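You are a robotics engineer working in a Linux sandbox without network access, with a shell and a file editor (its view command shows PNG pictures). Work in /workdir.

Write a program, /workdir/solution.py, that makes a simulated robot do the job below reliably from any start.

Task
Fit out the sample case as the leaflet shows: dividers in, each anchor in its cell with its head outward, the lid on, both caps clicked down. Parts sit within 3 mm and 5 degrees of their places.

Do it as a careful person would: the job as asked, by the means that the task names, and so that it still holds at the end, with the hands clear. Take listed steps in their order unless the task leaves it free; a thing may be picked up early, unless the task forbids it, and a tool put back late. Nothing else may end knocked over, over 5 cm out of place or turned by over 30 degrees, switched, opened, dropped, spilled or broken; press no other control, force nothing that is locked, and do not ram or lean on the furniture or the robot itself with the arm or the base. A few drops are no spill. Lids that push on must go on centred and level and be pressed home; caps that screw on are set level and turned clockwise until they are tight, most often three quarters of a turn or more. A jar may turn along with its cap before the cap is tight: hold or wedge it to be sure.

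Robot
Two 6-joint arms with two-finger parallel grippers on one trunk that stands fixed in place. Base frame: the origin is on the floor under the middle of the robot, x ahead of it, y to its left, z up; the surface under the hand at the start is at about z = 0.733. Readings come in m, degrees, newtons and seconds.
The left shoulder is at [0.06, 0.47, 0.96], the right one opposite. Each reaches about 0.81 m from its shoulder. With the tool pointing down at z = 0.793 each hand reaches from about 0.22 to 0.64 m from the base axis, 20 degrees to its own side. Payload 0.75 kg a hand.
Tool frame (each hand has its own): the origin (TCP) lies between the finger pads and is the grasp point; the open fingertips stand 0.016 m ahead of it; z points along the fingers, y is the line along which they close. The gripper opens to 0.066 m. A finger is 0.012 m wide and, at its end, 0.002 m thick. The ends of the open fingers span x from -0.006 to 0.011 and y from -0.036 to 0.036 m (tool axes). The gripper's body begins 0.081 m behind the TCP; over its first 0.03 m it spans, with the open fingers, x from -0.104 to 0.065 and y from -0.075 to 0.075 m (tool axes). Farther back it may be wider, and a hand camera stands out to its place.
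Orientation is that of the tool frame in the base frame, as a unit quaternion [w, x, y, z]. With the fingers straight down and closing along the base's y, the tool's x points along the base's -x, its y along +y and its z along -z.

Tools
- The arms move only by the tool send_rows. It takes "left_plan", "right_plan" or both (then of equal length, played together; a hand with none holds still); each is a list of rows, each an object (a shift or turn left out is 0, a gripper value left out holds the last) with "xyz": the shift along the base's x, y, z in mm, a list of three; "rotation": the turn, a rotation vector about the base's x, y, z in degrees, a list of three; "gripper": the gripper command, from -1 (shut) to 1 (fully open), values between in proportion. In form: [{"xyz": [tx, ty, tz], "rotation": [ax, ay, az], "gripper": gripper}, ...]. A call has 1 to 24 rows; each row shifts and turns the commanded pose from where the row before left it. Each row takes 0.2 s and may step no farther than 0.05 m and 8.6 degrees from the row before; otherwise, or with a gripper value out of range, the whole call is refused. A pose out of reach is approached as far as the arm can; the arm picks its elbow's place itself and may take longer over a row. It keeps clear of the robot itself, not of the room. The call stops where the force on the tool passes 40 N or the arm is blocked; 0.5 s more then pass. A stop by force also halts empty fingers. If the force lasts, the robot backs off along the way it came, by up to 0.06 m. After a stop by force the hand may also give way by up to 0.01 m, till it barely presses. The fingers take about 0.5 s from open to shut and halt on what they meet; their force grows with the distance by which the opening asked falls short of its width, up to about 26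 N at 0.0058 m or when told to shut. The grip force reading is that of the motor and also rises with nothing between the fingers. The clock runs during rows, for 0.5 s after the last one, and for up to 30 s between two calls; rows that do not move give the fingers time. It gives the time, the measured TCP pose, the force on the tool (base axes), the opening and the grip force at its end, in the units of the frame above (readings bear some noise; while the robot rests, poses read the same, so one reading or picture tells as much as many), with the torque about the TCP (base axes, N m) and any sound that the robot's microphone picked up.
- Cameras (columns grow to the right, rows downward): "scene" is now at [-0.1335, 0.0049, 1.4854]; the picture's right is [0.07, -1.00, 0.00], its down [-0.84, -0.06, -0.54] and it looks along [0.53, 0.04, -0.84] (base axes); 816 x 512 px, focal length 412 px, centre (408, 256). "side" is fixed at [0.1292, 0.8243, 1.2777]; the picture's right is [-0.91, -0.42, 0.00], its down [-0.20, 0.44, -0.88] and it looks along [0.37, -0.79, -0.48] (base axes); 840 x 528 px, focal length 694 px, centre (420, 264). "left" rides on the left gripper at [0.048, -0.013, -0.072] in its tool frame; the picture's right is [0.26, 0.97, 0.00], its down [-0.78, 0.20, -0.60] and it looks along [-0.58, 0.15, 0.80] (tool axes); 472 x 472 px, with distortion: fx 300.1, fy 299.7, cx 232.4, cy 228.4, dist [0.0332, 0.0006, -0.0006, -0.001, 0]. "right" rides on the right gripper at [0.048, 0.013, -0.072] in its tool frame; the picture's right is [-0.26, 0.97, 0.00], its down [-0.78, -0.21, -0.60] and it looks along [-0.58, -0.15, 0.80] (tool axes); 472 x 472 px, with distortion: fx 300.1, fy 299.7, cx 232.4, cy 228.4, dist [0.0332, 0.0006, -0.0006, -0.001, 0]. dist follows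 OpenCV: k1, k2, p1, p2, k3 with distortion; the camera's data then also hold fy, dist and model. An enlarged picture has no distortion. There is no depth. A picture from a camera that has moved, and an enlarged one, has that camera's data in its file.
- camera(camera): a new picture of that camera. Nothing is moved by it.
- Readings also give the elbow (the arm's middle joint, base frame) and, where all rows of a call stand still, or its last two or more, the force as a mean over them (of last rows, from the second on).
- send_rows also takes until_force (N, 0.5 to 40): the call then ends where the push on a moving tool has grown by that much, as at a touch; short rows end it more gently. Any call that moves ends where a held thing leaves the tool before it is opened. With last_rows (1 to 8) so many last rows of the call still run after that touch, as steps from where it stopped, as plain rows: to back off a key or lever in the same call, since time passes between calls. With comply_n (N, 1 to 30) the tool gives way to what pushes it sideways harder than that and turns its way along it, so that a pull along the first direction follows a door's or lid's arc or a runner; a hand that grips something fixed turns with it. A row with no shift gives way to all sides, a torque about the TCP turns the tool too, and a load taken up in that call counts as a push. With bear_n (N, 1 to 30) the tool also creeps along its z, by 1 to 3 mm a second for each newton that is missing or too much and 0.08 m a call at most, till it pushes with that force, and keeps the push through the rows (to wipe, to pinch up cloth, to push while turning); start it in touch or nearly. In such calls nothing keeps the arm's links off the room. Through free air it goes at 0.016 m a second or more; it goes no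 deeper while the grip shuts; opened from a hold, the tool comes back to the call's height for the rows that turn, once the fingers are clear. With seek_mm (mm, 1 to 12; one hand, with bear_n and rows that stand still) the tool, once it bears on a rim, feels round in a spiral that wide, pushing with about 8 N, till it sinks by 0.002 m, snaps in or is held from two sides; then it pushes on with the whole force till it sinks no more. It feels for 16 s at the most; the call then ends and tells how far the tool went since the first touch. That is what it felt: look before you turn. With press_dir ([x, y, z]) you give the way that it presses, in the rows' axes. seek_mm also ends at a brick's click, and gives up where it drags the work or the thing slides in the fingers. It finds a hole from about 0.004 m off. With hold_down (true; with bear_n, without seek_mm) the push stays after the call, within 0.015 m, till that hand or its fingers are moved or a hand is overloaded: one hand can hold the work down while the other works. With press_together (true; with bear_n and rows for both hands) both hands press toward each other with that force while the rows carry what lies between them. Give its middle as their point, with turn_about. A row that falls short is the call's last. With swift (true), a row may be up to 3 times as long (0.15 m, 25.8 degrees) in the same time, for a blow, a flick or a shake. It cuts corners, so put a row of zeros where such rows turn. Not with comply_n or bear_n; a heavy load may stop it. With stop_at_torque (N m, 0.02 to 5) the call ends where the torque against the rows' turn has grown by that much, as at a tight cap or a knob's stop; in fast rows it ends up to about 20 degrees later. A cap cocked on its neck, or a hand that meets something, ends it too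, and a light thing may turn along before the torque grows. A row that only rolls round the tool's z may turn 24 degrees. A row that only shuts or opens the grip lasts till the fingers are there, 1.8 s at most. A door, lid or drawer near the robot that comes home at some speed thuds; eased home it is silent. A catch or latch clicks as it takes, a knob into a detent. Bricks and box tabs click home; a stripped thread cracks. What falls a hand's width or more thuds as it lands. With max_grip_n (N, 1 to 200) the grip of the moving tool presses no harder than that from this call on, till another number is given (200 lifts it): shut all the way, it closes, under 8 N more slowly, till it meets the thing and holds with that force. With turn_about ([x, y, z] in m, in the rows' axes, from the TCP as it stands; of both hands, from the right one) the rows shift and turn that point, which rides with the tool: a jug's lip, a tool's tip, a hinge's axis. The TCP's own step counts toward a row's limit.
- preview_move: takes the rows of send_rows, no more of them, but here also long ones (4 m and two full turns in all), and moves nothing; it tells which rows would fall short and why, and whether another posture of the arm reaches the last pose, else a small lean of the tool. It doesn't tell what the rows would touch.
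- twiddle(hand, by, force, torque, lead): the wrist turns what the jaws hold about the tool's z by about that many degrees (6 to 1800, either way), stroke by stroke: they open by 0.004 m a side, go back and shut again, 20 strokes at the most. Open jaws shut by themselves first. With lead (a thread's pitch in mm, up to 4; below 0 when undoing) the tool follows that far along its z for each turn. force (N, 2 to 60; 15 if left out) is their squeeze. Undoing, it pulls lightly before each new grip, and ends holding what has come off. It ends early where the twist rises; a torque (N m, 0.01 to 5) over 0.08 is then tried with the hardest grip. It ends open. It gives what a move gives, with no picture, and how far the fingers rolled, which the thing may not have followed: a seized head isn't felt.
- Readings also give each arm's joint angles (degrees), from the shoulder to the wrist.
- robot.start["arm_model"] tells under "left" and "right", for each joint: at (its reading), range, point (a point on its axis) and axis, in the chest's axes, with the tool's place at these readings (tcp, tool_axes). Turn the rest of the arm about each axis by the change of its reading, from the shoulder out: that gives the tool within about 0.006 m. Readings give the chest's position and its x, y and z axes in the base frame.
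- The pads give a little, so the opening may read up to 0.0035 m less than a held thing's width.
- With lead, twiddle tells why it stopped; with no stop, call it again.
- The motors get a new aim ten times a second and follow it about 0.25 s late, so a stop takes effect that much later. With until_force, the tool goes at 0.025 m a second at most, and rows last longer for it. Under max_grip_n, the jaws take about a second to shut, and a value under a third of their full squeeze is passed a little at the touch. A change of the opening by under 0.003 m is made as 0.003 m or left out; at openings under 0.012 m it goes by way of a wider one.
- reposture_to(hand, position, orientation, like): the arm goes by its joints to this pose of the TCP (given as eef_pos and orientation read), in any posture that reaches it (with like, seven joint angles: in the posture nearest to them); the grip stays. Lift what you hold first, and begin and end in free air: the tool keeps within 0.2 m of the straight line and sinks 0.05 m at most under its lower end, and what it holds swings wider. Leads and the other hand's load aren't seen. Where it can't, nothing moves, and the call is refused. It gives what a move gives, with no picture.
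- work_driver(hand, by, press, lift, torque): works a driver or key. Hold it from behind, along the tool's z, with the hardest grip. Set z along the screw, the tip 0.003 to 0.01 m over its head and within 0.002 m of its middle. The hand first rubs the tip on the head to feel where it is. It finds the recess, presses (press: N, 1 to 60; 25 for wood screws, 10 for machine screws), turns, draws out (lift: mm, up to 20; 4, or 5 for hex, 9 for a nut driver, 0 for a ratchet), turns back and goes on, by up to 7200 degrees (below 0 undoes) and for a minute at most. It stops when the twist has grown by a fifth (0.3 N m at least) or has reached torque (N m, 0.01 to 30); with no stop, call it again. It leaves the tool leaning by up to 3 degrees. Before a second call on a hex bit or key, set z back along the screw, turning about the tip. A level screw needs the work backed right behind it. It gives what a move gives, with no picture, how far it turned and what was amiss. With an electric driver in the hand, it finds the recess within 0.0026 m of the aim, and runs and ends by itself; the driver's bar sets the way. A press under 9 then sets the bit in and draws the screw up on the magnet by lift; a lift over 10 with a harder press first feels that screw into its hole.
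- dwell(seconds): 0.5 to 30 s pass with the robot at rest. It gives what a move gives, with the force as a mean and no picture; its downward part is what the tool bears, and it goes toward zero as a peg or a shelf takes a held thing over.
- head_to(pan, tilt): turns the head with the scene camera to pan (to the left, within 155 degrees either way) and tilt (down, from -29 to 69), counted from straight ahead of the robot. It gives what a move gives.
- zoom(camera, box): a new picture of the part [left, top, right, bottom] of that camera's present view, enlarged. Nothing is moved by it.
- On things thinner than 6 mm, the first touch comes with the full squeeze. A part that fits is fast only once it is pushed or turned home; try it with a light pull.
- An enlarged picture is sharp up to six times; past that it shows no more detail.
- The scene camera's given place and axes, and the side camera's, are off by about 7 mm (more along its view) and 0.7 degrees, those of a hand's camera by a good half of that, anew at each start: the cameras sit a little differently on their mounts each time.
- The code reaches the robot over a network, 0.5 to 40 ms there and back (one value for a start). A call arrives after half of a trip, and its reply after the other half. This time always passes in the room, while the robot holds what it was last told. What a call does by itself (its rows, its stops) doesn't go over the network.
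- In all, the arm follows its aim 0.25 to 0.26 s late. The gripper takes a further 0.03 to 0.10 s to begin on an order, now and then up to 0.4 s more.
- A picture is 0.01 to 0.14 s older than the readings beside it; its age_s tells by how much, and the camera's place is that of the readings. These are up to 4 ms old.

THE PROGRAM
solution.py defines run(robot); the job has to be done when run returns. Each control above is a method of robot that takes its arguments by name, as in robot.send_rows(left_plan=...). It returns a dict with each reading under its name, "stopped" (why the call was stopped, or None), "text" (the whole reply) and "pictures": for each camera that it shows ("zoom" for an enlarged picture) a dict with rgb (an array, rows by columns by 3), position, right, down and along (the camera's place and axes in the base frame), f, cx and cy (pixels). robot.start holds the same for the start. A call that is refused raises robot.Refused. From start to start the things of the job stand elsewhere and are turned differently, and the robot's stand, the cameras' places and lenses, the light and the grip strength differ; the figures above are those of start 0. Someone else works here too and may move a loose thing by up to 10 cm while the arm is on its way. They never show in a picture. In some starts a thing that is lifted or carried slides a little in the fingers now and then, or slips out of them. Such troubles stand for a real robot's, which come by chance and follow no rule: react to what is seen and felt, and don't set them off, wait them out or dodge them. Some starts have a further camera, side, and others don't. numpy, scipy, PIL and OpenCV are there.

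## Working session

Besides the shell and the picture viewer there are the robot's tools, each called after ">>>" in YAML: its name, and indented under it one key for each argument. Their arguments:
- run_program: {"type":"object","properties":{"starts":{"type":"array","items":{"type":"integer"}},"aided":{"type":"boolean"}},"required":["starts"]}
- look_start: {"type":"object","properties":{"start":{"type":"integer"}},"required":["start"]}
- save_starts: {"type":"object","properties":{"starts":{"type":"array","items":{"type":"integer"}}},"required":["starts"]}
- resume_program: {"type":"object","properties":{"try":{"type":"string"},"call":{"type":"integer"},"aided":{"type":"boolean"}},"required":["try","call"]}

Start 0 reads:
time: 0.0
left_eef_pos: [0.3422, 0.0882, 1.0272]
left_orientation: [-0.009, 0.001, 1.0, 0.008]
left_force: [-0.3, 0.3, -0.5]
left_wrist_torque: [0.0, 0.0, -0.05]
left_finger_gap: 0.066
left_finger_force: 0.0
left_joint angles: [53.4, 24.9, 0.0, 61.3, 0.3, 95.1, 53.3]
left_elbow: [0.1669, 0.325, 1.2069]
right_eef_pos: [0.3572, -0.2151, 0.9686]
right_orientation: [-0.008, -0.003, 1.0, -0.007]
right_force: [0.9, 0.2, 1.1]
right_wrist_torque: [-0.02, 0.02, -0.02]
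right_finger_gap: 0.066
right_finger_force: 0.0
right_joint angles: [40.6, 9.1, 0.0, 96.2, 0.0, 76.0, 40.3]
right_elbow: [0.1409, -0.4008, 1.247]
chest position: [0.0, -0.0001, 0.96]
chest axes: [[1.0, 0.0003, 0.0], [-0.0003, 1.0, 0.0], [0.0, 0.0, 1.0]]
head pan, tilt: [3.8, 57.6]
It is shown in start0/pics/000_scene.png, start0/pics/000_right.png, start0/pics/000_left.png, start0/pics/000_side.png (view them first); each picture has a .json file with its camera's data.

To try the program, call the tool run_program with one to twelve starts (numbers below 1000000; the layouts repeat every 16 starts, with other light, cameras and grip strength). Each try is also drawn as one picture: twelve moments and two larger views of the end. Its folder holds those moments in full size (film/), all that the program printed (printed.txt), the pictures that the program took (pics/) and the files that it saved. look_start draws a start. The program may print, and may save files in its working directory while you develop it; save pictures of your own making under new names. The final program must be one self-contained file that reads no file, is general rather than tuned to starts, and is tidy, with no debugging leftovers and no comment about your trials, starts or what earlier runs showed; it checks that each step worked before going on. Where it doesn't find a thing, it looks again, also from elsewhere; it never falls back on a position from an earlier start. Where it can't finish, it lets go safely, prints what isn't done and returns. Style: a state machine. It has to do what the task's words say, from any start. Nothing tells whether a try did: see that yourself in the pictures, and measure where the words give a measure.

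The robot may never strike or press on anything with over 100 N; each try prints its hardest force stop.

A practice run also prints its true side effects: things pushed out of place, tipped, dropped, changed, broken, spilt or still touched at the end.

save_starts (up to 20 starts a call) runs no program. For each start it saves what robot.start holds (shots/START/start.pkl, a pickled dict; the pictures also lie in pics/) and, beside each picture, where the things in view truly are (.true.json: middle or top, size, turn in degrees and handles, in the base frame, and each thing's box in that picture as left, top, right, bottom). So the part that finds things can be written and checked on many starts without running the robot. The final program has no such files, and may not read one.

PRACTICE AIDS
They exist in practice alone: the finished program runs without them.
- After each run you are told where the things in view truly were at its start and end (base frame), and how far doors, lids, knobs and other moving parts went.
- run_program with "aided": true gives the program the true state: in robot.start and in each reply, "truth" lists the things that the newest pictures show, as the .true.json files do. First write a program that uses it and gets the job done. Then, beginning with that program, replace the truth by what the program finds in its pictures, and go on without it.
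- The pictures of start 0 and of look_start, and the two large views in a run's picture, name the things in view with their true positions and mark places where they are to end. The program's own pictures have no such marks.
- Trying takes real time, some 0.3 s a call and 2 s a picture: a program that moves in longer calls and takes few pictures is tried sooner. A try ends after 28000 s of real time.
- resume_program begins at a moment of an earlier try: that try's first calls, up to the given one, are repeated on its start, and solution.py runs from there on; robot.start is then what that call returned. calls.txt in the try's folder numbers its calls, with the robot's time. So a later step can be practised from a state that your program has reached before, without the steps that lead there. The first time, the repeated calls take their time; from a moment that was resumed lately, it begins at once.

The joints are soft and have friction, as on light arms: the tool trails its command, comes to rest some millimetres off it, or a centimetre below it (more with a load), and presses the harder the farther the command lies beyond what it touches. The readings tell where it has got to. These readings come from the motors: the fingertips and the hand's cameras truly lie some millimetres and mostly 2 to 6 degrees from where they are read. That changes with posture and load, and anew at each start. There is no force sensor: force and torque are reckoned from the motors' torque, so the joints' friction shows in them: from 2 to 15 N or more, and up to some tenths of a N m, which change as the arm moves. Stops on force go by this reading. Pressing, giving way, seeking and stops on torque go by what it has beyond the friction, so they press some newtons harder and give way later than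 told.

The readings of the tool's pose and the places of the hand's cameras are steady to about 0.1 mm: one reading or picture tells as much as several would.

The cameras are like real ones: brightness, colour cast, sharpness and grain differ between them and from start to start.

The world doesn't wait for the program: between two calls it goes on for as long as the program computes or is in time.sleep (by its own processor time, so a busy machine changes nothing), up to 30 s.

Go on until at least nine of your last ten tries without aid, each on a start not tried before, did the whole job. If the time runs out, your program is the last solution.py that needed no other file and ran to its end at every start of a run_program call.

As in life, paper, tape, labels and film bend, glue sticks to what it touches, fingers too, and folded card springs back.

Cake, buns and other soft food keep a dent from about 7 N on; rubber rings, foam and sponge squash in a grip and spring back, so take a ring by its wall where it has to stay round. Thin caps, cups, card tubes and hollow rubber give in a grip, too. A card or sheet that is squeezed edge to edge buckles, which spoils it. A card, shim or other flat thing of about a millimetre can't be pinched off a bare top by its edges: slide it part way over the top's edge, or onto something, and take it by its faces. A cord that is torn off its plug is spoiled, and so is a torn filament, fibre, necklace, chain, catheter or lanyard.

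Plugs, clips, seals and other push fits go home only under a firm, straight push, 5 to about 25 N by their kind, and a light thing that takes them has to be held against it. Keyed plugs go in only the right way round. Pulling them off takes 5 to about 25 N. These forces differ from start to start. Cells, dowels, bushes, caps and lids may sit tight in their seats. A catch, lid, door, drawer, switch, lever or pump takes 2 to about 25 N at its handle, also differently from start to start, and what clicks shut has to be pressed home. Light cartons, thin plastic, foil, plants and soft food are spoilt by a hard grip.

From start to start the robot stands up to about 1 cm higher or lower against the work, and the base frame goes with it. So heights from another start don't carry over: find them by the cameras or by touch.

```bash
cd /workdir; ls -laR . | head -50; cat start0/pics/*.json; nproc; free -g; python3 -c "import sys, numpy, scipy, cv2; print(sys.version, numpy.__version__, scipy.__version__, cv2.__version__)"
```

```text
.:
total 16
drwxr-xr-x  4 agent agent 4096 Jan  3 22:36 .
drwxr-xr-x 22 root  root  4096 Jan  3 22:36 ..
drwxr-xr-x  2 agent agent 4096 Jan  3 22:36 pics
drwxr-xr-x  3 agent agent 4096 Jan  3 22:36 start0

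./pics:
total 8
drwxr-xr-x 2 agent agent 4096 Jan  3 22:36 .
drwxr-xr-x 4 agent agent 4096 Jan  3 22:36 ..

./start0:
total 12
drwxr-xr-x 3 agent agent 4096 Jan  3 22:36 .
drwxr-xr-x 4 agent agent 4096 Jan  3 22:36 ..
drwxr-xr-x 2 agent agent 4096 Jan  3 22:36 pics

./start0/pics:
total 1976
drwxr-xr-x 2 agent agent   4096 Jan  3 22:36 .
drwxr-xr-x 3 agent agent   4096 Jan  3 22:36 ..
-rw-r--r-- 1 agent agent    276 Jan  1  1970 000_left.json
-rw-r--r-- 1 agent agent 359981 Jan  1  1970 000_left.png
-rw-r--r-- 1 agent agent    275 Jan  1  1970 000_right.json
-rw-r--r-- 1 agent agent 292887 Jan  1  1970 000_right.png
-rw-r--r-- 1 agent agent    199 Jan  1  1970 000_scene.json
-rw-r--r-- 1 agent agent 642862 Jan  1  1970 000_scene.png
-rw-r--r-- 1 agent agent    198 Jan  1  1970 000_side.json
-rw-r--r-- 1 agent agent 699402 Jan  1  1970 000_side.png
{"position": [0.2953, 0.0757, 1.0997], "right": [-0.2547, 0.9668, 0.0204], "down": [0.7857, 0.1945, 0.5873], "along": [0.5638, 0.1656, -0.8091], "f": 300.1, "cx": 232.4, "cy": 228.4, "fy": 299.7, "dist": [0.0332, 0.0006, -0.0006, -0.001, 0], "model": "radial", "age_s": 0.032}{"position": [0.3092, -0.201, 1.0417], "right": [0.25, 0.9681, -0.016], "down": [0.7857, -0.1932, 0.5877], "along": [0.5659, -0.1595, -0.8089], "f": 300.1, "cx": 232.4, "cy": 228.4, "fy": 299.7, "dist": [0.0332, 0.0006, -0.0006, -0.001, 0], "model": "radial", "age_s": 0.044}{"position": [-0.1335, 0.0049, 1.4854], "right": [0.0668, -0.9978, 0.0], "down": [-0.8429, -0.0564, -0.5351], "along": [0.5339, 0.0357, -0.8448], "f": 412.5, "cx": 408.0, "cy": 256.0, "age_s": 0.052}{"position": [0.1292, 0.8243, 1.2777], "right": [-0.9057, -0.424, 0.0], "down": [-0.2042, 0.4362, -0.8763], "along": [0.3716, -0.7937, -0.4817], "f": 693.6, "cx": 420.0, "cy": 264.0, "age_s":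 0.037}2
               total        used        free      shared  buff/cache   available
Mem:               3           0           3           0           0           3
Swap:              0           0           0
3.13.15 (main, Aug  5 2026, 12:25:43) [GCC 15.3.0] 2.3.5 1.16.1 4.12.0
```

View /workdir/start0/pics/000_scene.png

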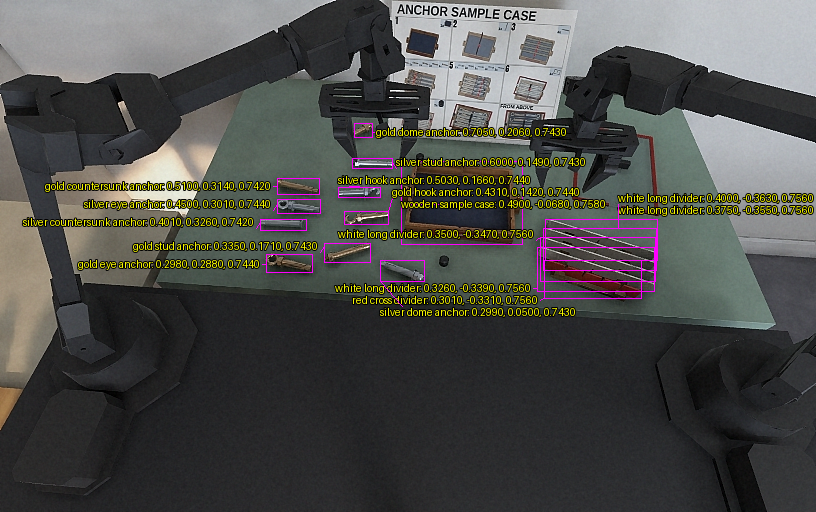

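View /workdir/start0/pics/000_right.png

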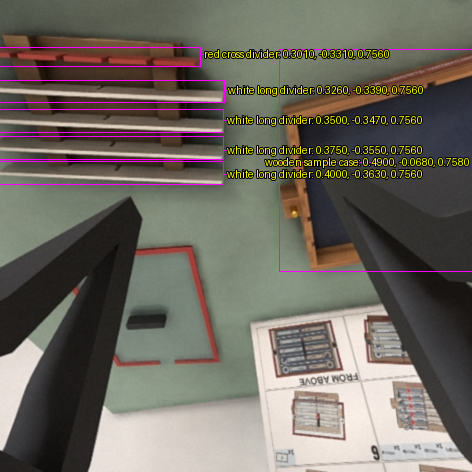

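View /workdir/start0/pics/000_left.png

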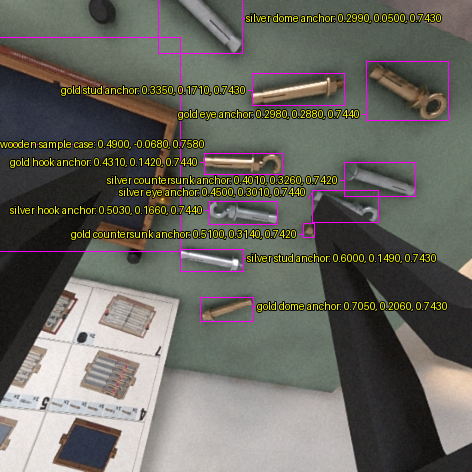

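View /workdir/start0/pics/000_side.png

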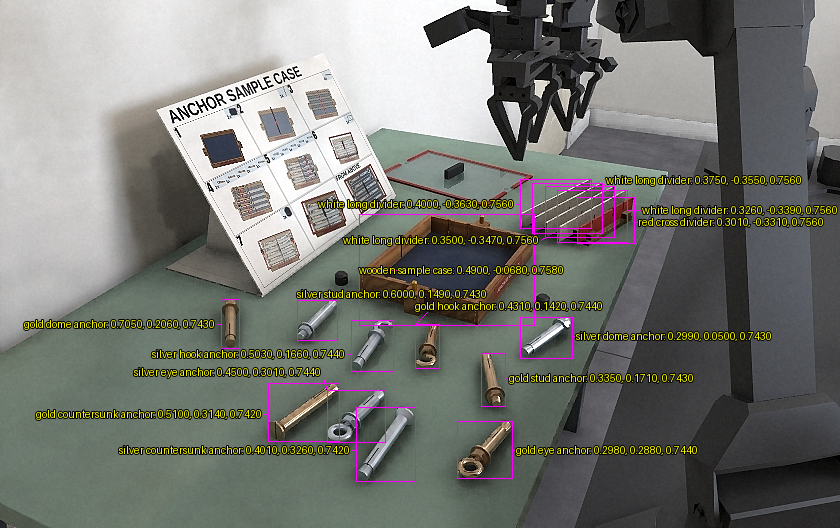

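>>> save_starts:
  starts: [0,1,2,3,4,5,6,7,8,9,10,11,12,13,14,15]

```text
shots/0: start.pkl, pics/000_scene.true.json, pics/000_right.true.json, pics/000_left.true.json, pics/000_side.true.json
shots/1: start.pkl, pics/000_scene.true.json, pics/000_right.true.json, pics/000_left.true.json, pics/000_side.true.json
shots/2: start.pkl, pics/000_scene.true.json, pics/000_right.true.json, pics/000_left.true.json, pics/000_side.true.json
shots/3: start.pkl, pics/000_scene.true.json, pics/000_right.true.json, pics/000_left.true.json, pics/000_side.true.json
shots/4: start.pkl, pics/000_scene.true.json, pics/000_right.true.json, pics/000_left.true.json, pics/000_side.true.json
shots/5: start.pkl, pics/000_scene.true.json, pics/000_right.true.json, pics/000_left.true.json, pics/000_side.true.json
shots/6: start.pkl, pics/000_scene.true.json, pics/000_right.true.json, pics/000_left.true.json, pics/000_side.true.json
shots/7: start.pkl, pics/000_scene.true.json, pics/000_right.true.json, pics/000_left.true.json, pics/000_side.true.json
shots/8: start.pkl, pics/000_scene.true.json, pics/000_right.true.json, pics/000_left.true.json, pics/000_side.true.json
shots/9: start.pkl, pics/000_scene.true.json, pics/000_right.true.json, pics/000_left.true.json, pics/000_side.true.json
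shots/10: start.pkl, pics/000_scene.true.json, pics/000_right.true.json, pics/000_left.true.json, pics/000_side.true.json
shots/11: start.pkl, pics/000_scene.true.json, pics/000_right.true.json, pics/000_left.true.json, pics/000_side.true.json
shots/12: start.pkl, pics/000_scene.true.json, pics/000_right.true.json, pics/000_left.true.json, pics/000_side.true.json
shots/13: start.pkl, pics/000_scene.true.json, pics/000_right.true.json, pics/000_left.true.json, pics/000_side.true.json
shots/14: start.pkl, pics/000_scene.true.json, pics/000_right.true.json, pics/000_left.true.json, pics/000_side.true.json
shots/15: start.pkl, pics/000_scene.true.json, pics/000_right.true.json, pics/000_left.true.json, pics/000_side.true.json
```

```bash
cd /workdir; ls shots/0 shots/0/pics; cat shots/0/pics/000_scene.true.json; echo; cat shots/0/pics/000_side.true.json | head -c 1500; python3 -c "
import pickle
s=pickle.load(open('shots/0/start.pkl','rb'))
for k,v in s.items():
    if k=='pictures':
        for c,p in v.items(): print(c,{a:(b if a!='rgb' else b.shape) for a,b in p.items()})
    else: print(k,':',v)
"; pip list 2>/dev/null; which gcc g++ cc
```

```text
shots/0:
pics
start.pkl

shots/0/pics:
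000_left.json
000_left.png
000_left.true.json
000_right.json
000_right.png
000_right.true.json
000_scene.json
000_scene.png
000_scene.true.json
000_side.json
000_side.png
000_side.true.json
{"time_s": 0.0, "things": [{"name": "wooden sample case", "centre": [0.49, -0.068, 0.758], "size": [0.271, 0.193, 0.05], "yaw": -92.0, "tilt": 0, "foot_top_z": [0.733, 0.783], "box": [401, 161, 522, 244]}, {"name": "red cross divider", "centre": [0.301, -0.331, 0.756], "size": [0.182, 0.003, 0.029], "yaw": -108.0, "tilt": 0, "foot_top_z": [0.742, 0.771], "box": [544, 260, 641, 298]}, {"name": "white long divider", "centre": [0.326, -0.339, 0.756], "size": [0.224, 0.003, 0.029], "yaw": -108.0, "tilt": 0, "foot_top_z": [0.742, 0.771], "box": [537, 247, 654, 291]}, {"name": "white long divider", "centre": [0.35, -0.347, 0.756], "size": [0.224, 0.003, 0.029], "yaw": -108.0, "tilt": 0, "foot_top_z": [0.742, 0.771], "box": [540, 237, 655, 281]}, {"name": "white long divider", "centre": [0.375, -0.355, 0.756], "size": [0.224, 0.003, 0.029], "yaw": -108.0, "tilt": 0, "foot_top_z": [0.742, 0.771], "box": [543, 228, 656, 270]}, {"name": "white long divider", "centre": [0.4, -0.363, 0.756], "size": [0.224, 0.003, 0.029], "yaw": -108.0, "tilt": 0, "foot_top_z": [0.742, 0.771], "box": [545, 219, 657, 260]}, {"name": "gold countersunk anchor", "centre": [0.51, 0.314, 0.742], "size": [0.024, 0.024, 0.098], "yaw": 81.0, "tilt": 87, "foot_top_z": [0.728, 0.757], "box": [277, 178, 319, 194]}, {"name": "gold stud anchor", "centre": [0.335, 0.171, 0.743], "size": [0.024, 0.024, 0.098], "yaw": 117.0, "tilt": 86, "foot_top_z": [0.728, 0.758], "box": [324, 243, 370, 262]}, {"name": "gold dome anchor", "centre": [0.705, 0.206, 0.743], "size": [0.024, 0.024, 0.098], "yaw": -52.0, "tilt": 86, "foot_top_z": [0.728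, 0.758], "box": [354, 123, 372, 137]}, {"name": "gold hook anchor", "centre": [0.431, 0.142, 0.744], "size": [0.024, 0.029, 0.099], "yaw": 107.0, "tilt": 85, "foot_top_z": [0.728, 0.76], "box": [344, 211, 388, 224]}, {"name": "gold eye anchor", "centre": [0.298, 0.288, 0.744], "size": [0.024, 0.028, 0.099], "yaw": 82.0, "tilt": 85, "foot_top_z": [0.728, 0.76], "box": [266, 254, 312, 272]}, {"name": "silver countersunk anchor", "centre": [0.401, 0.326, 0.742], "size": [0.024, 0.024, 0.098], "yaw": -91.0, "tilt": 87, "foot_top_z": [0.728, 0.757], "box": [260, 219, 306, 230]}, {"name": "silver stud anchor", "centre": [0.6, 0.149, 0.743], "size": [0.024, 0.024, 0.098], "yaw": 95.0, "tilt": 86, "foot_top_z": [0.728, 0.758], "box": [352, 158, 392, 168]}, {"name": "silver dome anchor", "centre": [0.299, 0.05, 0.743], "size": [0.024, 0.024, 0.098], "yaw": -111.0, "tilt": 86, "foot_top_z": [0.728, 0.758], "box": [380, 260, 424, 281]}, {"name": "silver hook anchor", "centre": [0.503, 0.166, 0.744], "size": [0.024, 0.029, 0.099], "yaw": -87.0, "tilt": 85, "foot_top_z": [0.728, 0.76], "box": [338, 187, 380, 197]}, {"name": "silver eye anchor", "centre": [0.45, 0.301, 0.744], "size": [0.024, 0.028, 0.099], "yaw": 87.0, "tilt": 85, "foot_top_z": [0.728, 0.76], "box": [277, 199, 320, 213]}]}
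{"time_s": 0.0, "things": [{"name": "wooden sample case", "centre": [0.49, -0.068, 0.758], "size": [0.271, 0.193, 0.05], "yaw": -92.0, "tilt": 0, "foot_top_z": [0.733, 0.783], "box": [359, 214, 534, 325]}, {"name": "red cross divider", "centre": [0.301, -0.331, 0.756], "size": [0.182, 0.003, 0.029], "yaw": -108.0, "tilt": 0, "foot_top_z": [0.742, 0.771], "box": [577, 197, 634, 243]}, {"name": "white long divider", "centre": [0.326, -0.339, 0.756], "size": [0.224, 0.003, 0.029], "yaw": -108.0, "tilt": 0, "foot_top_z": [0.742, 0.771], "box": [557, 190, 627, 242]}, {"name": "white long divider", "centre": [0.35, -0.347, 0.756], "size": [0.224, 0.003, 0.029], "yaw": -108.0, "tilt": 0, "foot_top_z": [0.742, 0.771], "box": [545, 186, 614, 237]}, {"name": "white long divider", "centre": [0.375, -0.355, 0.756], "size": [0.224, 0.003, 0.029], "yaw": -108.0, "tilt": 0, "foot_top_z": [0.742, 0.771], "box": [532, 183, 602, 233]}, {"name": "white long divider", "centre": [0.4, -0.363, 0.756], "size": [0.224, 0.003, 0.029], "yaw": -108.0, "tilt": 0, "foot_top_z": [0.742, 0.771], "box": [520, 179, 591, 228]}, {"name": "gold countersunk anchor", "centre": [0.51, 0.314, 0.742], "size": [0.024, 0.024, 0.098], "yaw": 81.0, "tilt": 87, "foot_top_z": [0.728, 0.757], "box": [268, 383, 339, 441]}, {"name": "gold stud anchor", "centre": [0.335, 0.171, 0.743], "size": [0.024, 0.024, 0.098], "yaw": 117.0, "tilt": 86, "foot_top_z": [0.728, 0.758], "box": [481, 353, 505, 406]}, {"name": "gold dome anchostopped : None
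text : time: 0.0
left_eef_pos: [0.3422, 0.0882, 1.0272]
left_orientation: [-0.009, 0.001, 1.0, 0.008]
left_force: [-0.3, 0.3, -0.5]
left_wrist_torque: [0.0, 0.0, -0.05]
left_finger_gap: 0.066
left_finger_force: 0.0
left_joint angles: [53.4, 24.9, 0.0, 61.3, 0.3, 95.1, 53.3]
left_elbow: [0.1669, 0.325, 1.2069]
right_eef_pos: [0.3572, -0.2151, 0.9686]
right_orientation: [-0.008, -0.003, 1.0, -0.007]
right_force: [0.9, 0.2, 1.1]
right_wrist_torque: [-0.02, 0.02, -0.02]
right_finger_gap: 0.066
right_finger_force: 0.0
right_joint angles: [40.6, 9.1, 0.0, 96.2, 0.0, 76.0, 40.3]
right_elbow: [0.1409, -0.4008, 1.247]
chest position: [0.0, -0.0001, 0.96]
chest axes: [[1.0, 0.0003, 0.0], [-0.0003, 1.0, 0.0], [0.0, 0.0, 1.0]]
head pan, tilt: [3.8, 57.6]
time : 0.0
left_eef_pos : [0.3422, 0.0882, 1.0272]
left_orientation : [-0.009, 0.001, 1.0, 0.008]
left_force : [-0.3, 0.3, -0.5]
left_wrist_torque : [0.0, 0.0, -0.05]
left_finger_gap : 0.066
left_finger_force : 0.0
left_joint angles : [53.4, 24.9, 0.0, 61.3, 0.3, 95.1, 53.3]
left_elbow : [0.1669, 0.325, 1.2069]
right_eef_pos : [0.3572, -0.2151, 0.9686]
right_orientation : [-0.008, -0.003, 1.0, -0.007]
right_force : [0.9, 0.2, 1.1]
right_wrist_torque : [-0.02, 0.02, -0.02]
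right_finger_gap : 0.066
right_finger_force : 0.0
right_joint angles : [40.6, 9.1, 0.0, 96.2, 0.0, 76.0, 40.3]
right_elbow : [0.1409, -0.4008, 1.247]
chest position : [0.0, -0.0001, 0.96]
chest axes : [[1.0, 0.0003, 0.0], [-0.0003, 1.0, 0.0], [0.0, 0.0, 1.0]]
head pan, tilt : [3.8, 57.6]
scene {'position': array([-0.1335,  0.0049,  1.4854]), 'right': array([ 0.0668, -0.9978,  0.    ]), 'down': array([-0.8429, -0.0564, -0.5351]), 'along': array([ 0.5339,  0.0357, -0.8448]), 'f': 412.5, 'cx': 408.0, 'cy': 256.0, 'age_s': 0.052, 'rgb': (512, 816, 3)}
right {'position': array([ 0.3092, -0.201 ,  1.0417]), 'right': array([ 0.25  ,  0.9681, -0.016 ]), 'down': array([ 0.7857, -0.1932,  0.5877]), 'along': array([ 0.5659, -0.1595, -0.8089]), 'f': 300.1, 'cx': 232.4, 'cy': 228.4, 'fy': 299.7, 'dist': array([ 0.0332,  0.0006, -0.0006, -0.001 ,  0.    ]), 'model': 'radial', 'age_s': 0.044, 'rgb': (472, 472, 3)}
left {'position': array([0.2953, 0.0757, 1.0997]), 'right': array([-0.2547,  0.9668,  0.0204]), 'down': array([0.7857, 0.1945, 0.5873]), 'along': array([ 0.5638,  0.1656, -0.8091]), 'f': 300.1, 'cx': 232.4, 'cy': 228.4, 'fy': 299.7, 'dist': array([ 0.0332,  0.0006, -0.0006, -0.001 ,  0.    ]), 'model': 'radial', 'age_s': 0.032, 'rgb': (472, 472, 3)}
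side {'position': array([0.1292, 0.8243, 1.2777]), 'right': array([-0.9057, -0.424 ,  0.    ]), 'down': array([-0.2042,  0.4362, -0.8763]), 'along': array([ 0.3716, -0.7937, -0.4817]), 'f': 693.6, 'cx': 420.0, 'cy': 264.0, 'age_s': 0.037, 'rgb': (528, 840, 3)}
arm_model : {'left': {'at': [53.44, 24.87, 0.0, 61.35, 0.26, 95.11, 53.26], 'range': [[-175.0, 175.0], [-104.0, 70.0], [0.0, 0.0], [2.0, 178.0], [-175.0, 175.0], [-105.0, 126.0], [-175.0, 175.0]], 'point': [[0.06, 0.47, -0.048], [0.06, 0.47, 0.0], [0.06, 0.47, 0.0], [0.1673, 0.3252, 0.2471], [0.2862, 0.1649, 0.2603], [0.3456, 0.0848, 0.2669], [0.3438, 0.0865, 0.1622]], 'axis': [[0.0, 0.0, -1.0], [0.8033, 0.5956, 0.0], [0.0, 0.0, 0.0], [0.8033, 0.5956, 0.0], [-0.5943, 0.8015, -0.0659], [0.8034, 0.5954, -0.0045], [0.0175, -0.0161, 0.9997]], 'slides': [False, False, False, False, False, False, False], 'tcp': [0.3422, 0.088, 0.0672], 'tool_axes': [[-0.9999, 0.0026, 0.0167], [0.0029, 0.9999, 0.016], [-0.0167, 0.0161, -0.9997]]}, 'right': {'at': [40.61, 9.06, 0.0, 96.15, 0.01, 75.96, 40.3], 'range': [[-175.0, 175.0], [-104.0, 70.0], [0.0, 0.0], [2.0, 178.0], [-175.0, 175.0], [-105.0, 126.0], [-175.0, 175.0]], 'point': [[0.06, -0.47, -0.0481], [0.06, -0.47, 0.0], [0.06, -0.47, 0.0], [0.1405, -0.401, 0.2869], [0.287, -0.2753, 0.2344], [0.3603, -0.2125, 0.2082], [0.3586, -0.2139, 0.1034]], 'axis': [[0.0, 0.0, 1.0], [-0.6509, 0.7592, 0.0], [0.0, 0.0, 0.0], [-0.6509, 0.7592, 0.0], [0.7326, 0.6281, -0.2624], [-0.6509, 0.7592, 0.0001], [-0.0157, -0.0132, -0.9998]], 'slides': [False, False, False, False, False, False, False], 'tcp': [0.3572, -0.2152, 0.0085], 'tool_axes': [[-0.9999, -0.0045, 0.0149], [-0.0047, 0.9999, -0.0132], [-0.0149, -0.0132, -0.9998]]}}which: no gcc in (/usr/local/sbin:/usr/local/bin:/usr/sbin:/usr/bin:/sbin:/bin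)
which: no g++ in (/usr/local/sbin:/usr/local/bin:/usr/sbin:/usr/bin:/sbin:/bin)
which: no cc in (/usr/local/sbin:/usr/local/bin:/usr/sbin:/usr/bin:/sbin:/bin)
```

```bash
cd /workdir; mkdir -p tmp; python3 -c "
import pickle, numpy as np, cv2
ims=[]
for i in range(16):
    s=pickle.load(open(f'shots/{i}/start.pkl','rb'))
    im=s['pictures']['scene']['rgb'][:340,120:780].copy()
    cv2.putText(im,str(i),(5,25),0,0.9,(255,255,0),2)
    ims.append(im)
    print(i,list(s['pictures']),s['left_eef_pos'],s['right_eef_pos'],s['head pan, tilt'],s['pictures']['scene']['position'],s['pictures']['scene']['f'],s['pictures']['scene']['rgb'].shape,s['pictures']['left']['f'],s['pictures']['left']['rgb'].shape,s['pictures']['side']['position'])
for k in range(4):
    g=np.vstack([np.hstack(ims[4*k:4*k+2]),np.hstack(ims[4*k+2:4*k+4])])
    cv2.imwrite(f'tmp/sc{k}.png',g[...,::-1])
"; python3 -c "
import pkgutil
print(sorted(m.name for m in pkgutil.iter_modules() if 'site-packages' in str(m.module_finder)))"
```

```text
0 ['scene', 'right', 'left', 'side'] [0.3422, 0.0882, 1.0272] [0.3572, -0.2151, 0.9686] [3.8, 57.6] [-0.1335  0.0049  1.4854] 412.5 (512, 816, 3) 300.1 (472, 472, 3) [0.1292 0.8243 1.2777]
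1 ['scene', 'right', 'left', 'side'] [0.3558, 0.2191, 0.9853] [0.3411, -0.0861, 0.9788] [2.4, 46.5] [-0.1213  0.0036  1.501 ] 405.9 (512, 816, 3) 300.1 (472, 472, 3) [ 0.3051 -0.881   1.1875]
2 ['scene', 'right', 'left', 'side'] [0.2828, 0.0606, 1.066] [0.4005, -0.2833, 1.058] [-19.9, 60.3] [-0.1409 -0.024   1.4821] 339.7 (512, 816, 3) 300.1 (472, 472, 3) [0.059  0.7048 1.292 ]
3 ['scene', 'right', 'left', 'side'] [0.2695, 0.1062, 1.0701] [0.3483, -0.2312, 1.0796] [-8.6, 45.4] [-0.1212 -0.013   1.5026] 411.8 (512, 816, 3) 300.1 (472, 472, 3) [ 0.2485 -1.0771  1.1772]
4 ['scene', 'right', 'left', 'side'] [0.3745, 0.1832, 0.9679] [0.2697, -0.1032, 1.0598] [12.9, 49.4] [-0.1261  0.0184  1.4967] 326.0 (512, 816, 3) 300.1 (472, 472, 3) [0.4667 0.9599 1.186 ]
5 ['scene', 'right', 'left', 'side'] [0.2733, 0.0962, 1.0535] [0.3315, -0.1199, 1.0119] [5.5, 49.6] [-0.1248  0.0079  1.4963] 418.0 (512, 816, 3) 300.1 (472, 472, 3) [ 0.0762 -0.8882  1.2378]
6 ['scene', 'right', 'left', 'side'] [0.3508, 0.2257, 0.9702] [0.3302, -0.1237, 0.9908] [8.5, 58.0] [-0.1347  0.0108  1.4849] 316.5 (512, 816, 3) 300.1 (472, 472, 3) [0.1029 0.9917 1.0804]
7 ['scene', 'right', 'left', 'side'] [0.3408, 0.0927, 1.0186] [0.3169, -0.1569, 1.0296] [-4.4, 53.6] [-0.1289 -0.006   1.4907] 348.1 (512, 816, 3) 300.1 (472, 472, 3) [0.1918 0.9261 1.1235]
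8 ['scene', 'right', 'left', 'side'] [0.3677, 0.1976, 0.987] [0.3253, -0.1355, 1.0071] [6.7, 49.5] [-0.1248  0.0097  1.4966] 406.0 (512, 816, 3) 300.1 (472, 472, 3) [0.2989 0.9906 1.3063]
9 ['scene', 'right', 'left', 'side'] [0.3278, 0.1323, 1.0046] [0.4114, -0.2264, 1.0062] [-6.7, 46.6] [-0.122  -0.0101  1.5008] 315.3 (512, 816, 3) 300.1 (472, 472, 3) [ 0.1556 -1.0137  1.0954]
10 ['scene', 'right', 'left', 'side'] [0.2774, 0.082, 1.0606] [0.382, -0.1674, 0.983] [2.1, 51.8] [-0.1266  0.0031  1.4933] 390.5 (512, 816, 3) 300.1 (472, 472, 3) [ 0.0456 -0.8401  1.1935]
11 ['scene', 'right', 'left', 'side'] [0.3877, 0.1532, 0.97] [0.32, -0.1487, 1.0295] [-8.7, 56.1] [-0.1323 -0.0114  1.4874] 360.9 (512, 816, 3) 300.1 (472, 472, 3) [ 0.2378 -0.9567  1.1393]
12 ['scene', 'right', 'left', 'side'] [0.323, 0.1449, 1.0483] [0.403, -0.233, 0.9845] [-16.9, 50.1] [-0.1284 -0.0238  1.4956] 336.5 (512, 816, 3) 300.1 (472, 472, 3) [0.1641 0.884  1.1734]
13 ['scene', 'right', 'left', 'side'] [0.2697, 0.1061, 1.07] [0.3132, -0.164, 1.0655] [7.5, 54.3] [-0.13    0.0101  1.4899] 360.4 (512, 816, 3) 300.1 (472, 472, 3) [ 0.0129 -0.7777  1.3082]
14 ['scene', 'right', 'left', 'side'] [0.3319, 0.1215, 1.0226] [0.3783, -0.1746, 0.9765] [10.2, 45.7] [-0.1219  0.0153  1.5022] 380.7 (512, 816, 3) 300.1 (472, 472, 3) [ 0.0854 -0.8807  1.0794]
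15 ['scene', 'right', 'left', 'side'] [0.3558, 0.2203, 1.0588] [0.3309, -0.1216, 0.9879] [-2.8, 48.6] [-0.1234 -0.0041  1.4979] 417.4 (512, 816, 3) 300.1 (472, 472, 3) [-0.0226  0.8585  1.3006]
['OpenGL', 'PIL', 'absl', 'etils', 'fsspec', 'glfw', 'importlib_resources', 'mujoco', 'numpy', 'scipy', 'typing_extensions', 'zipp']
```

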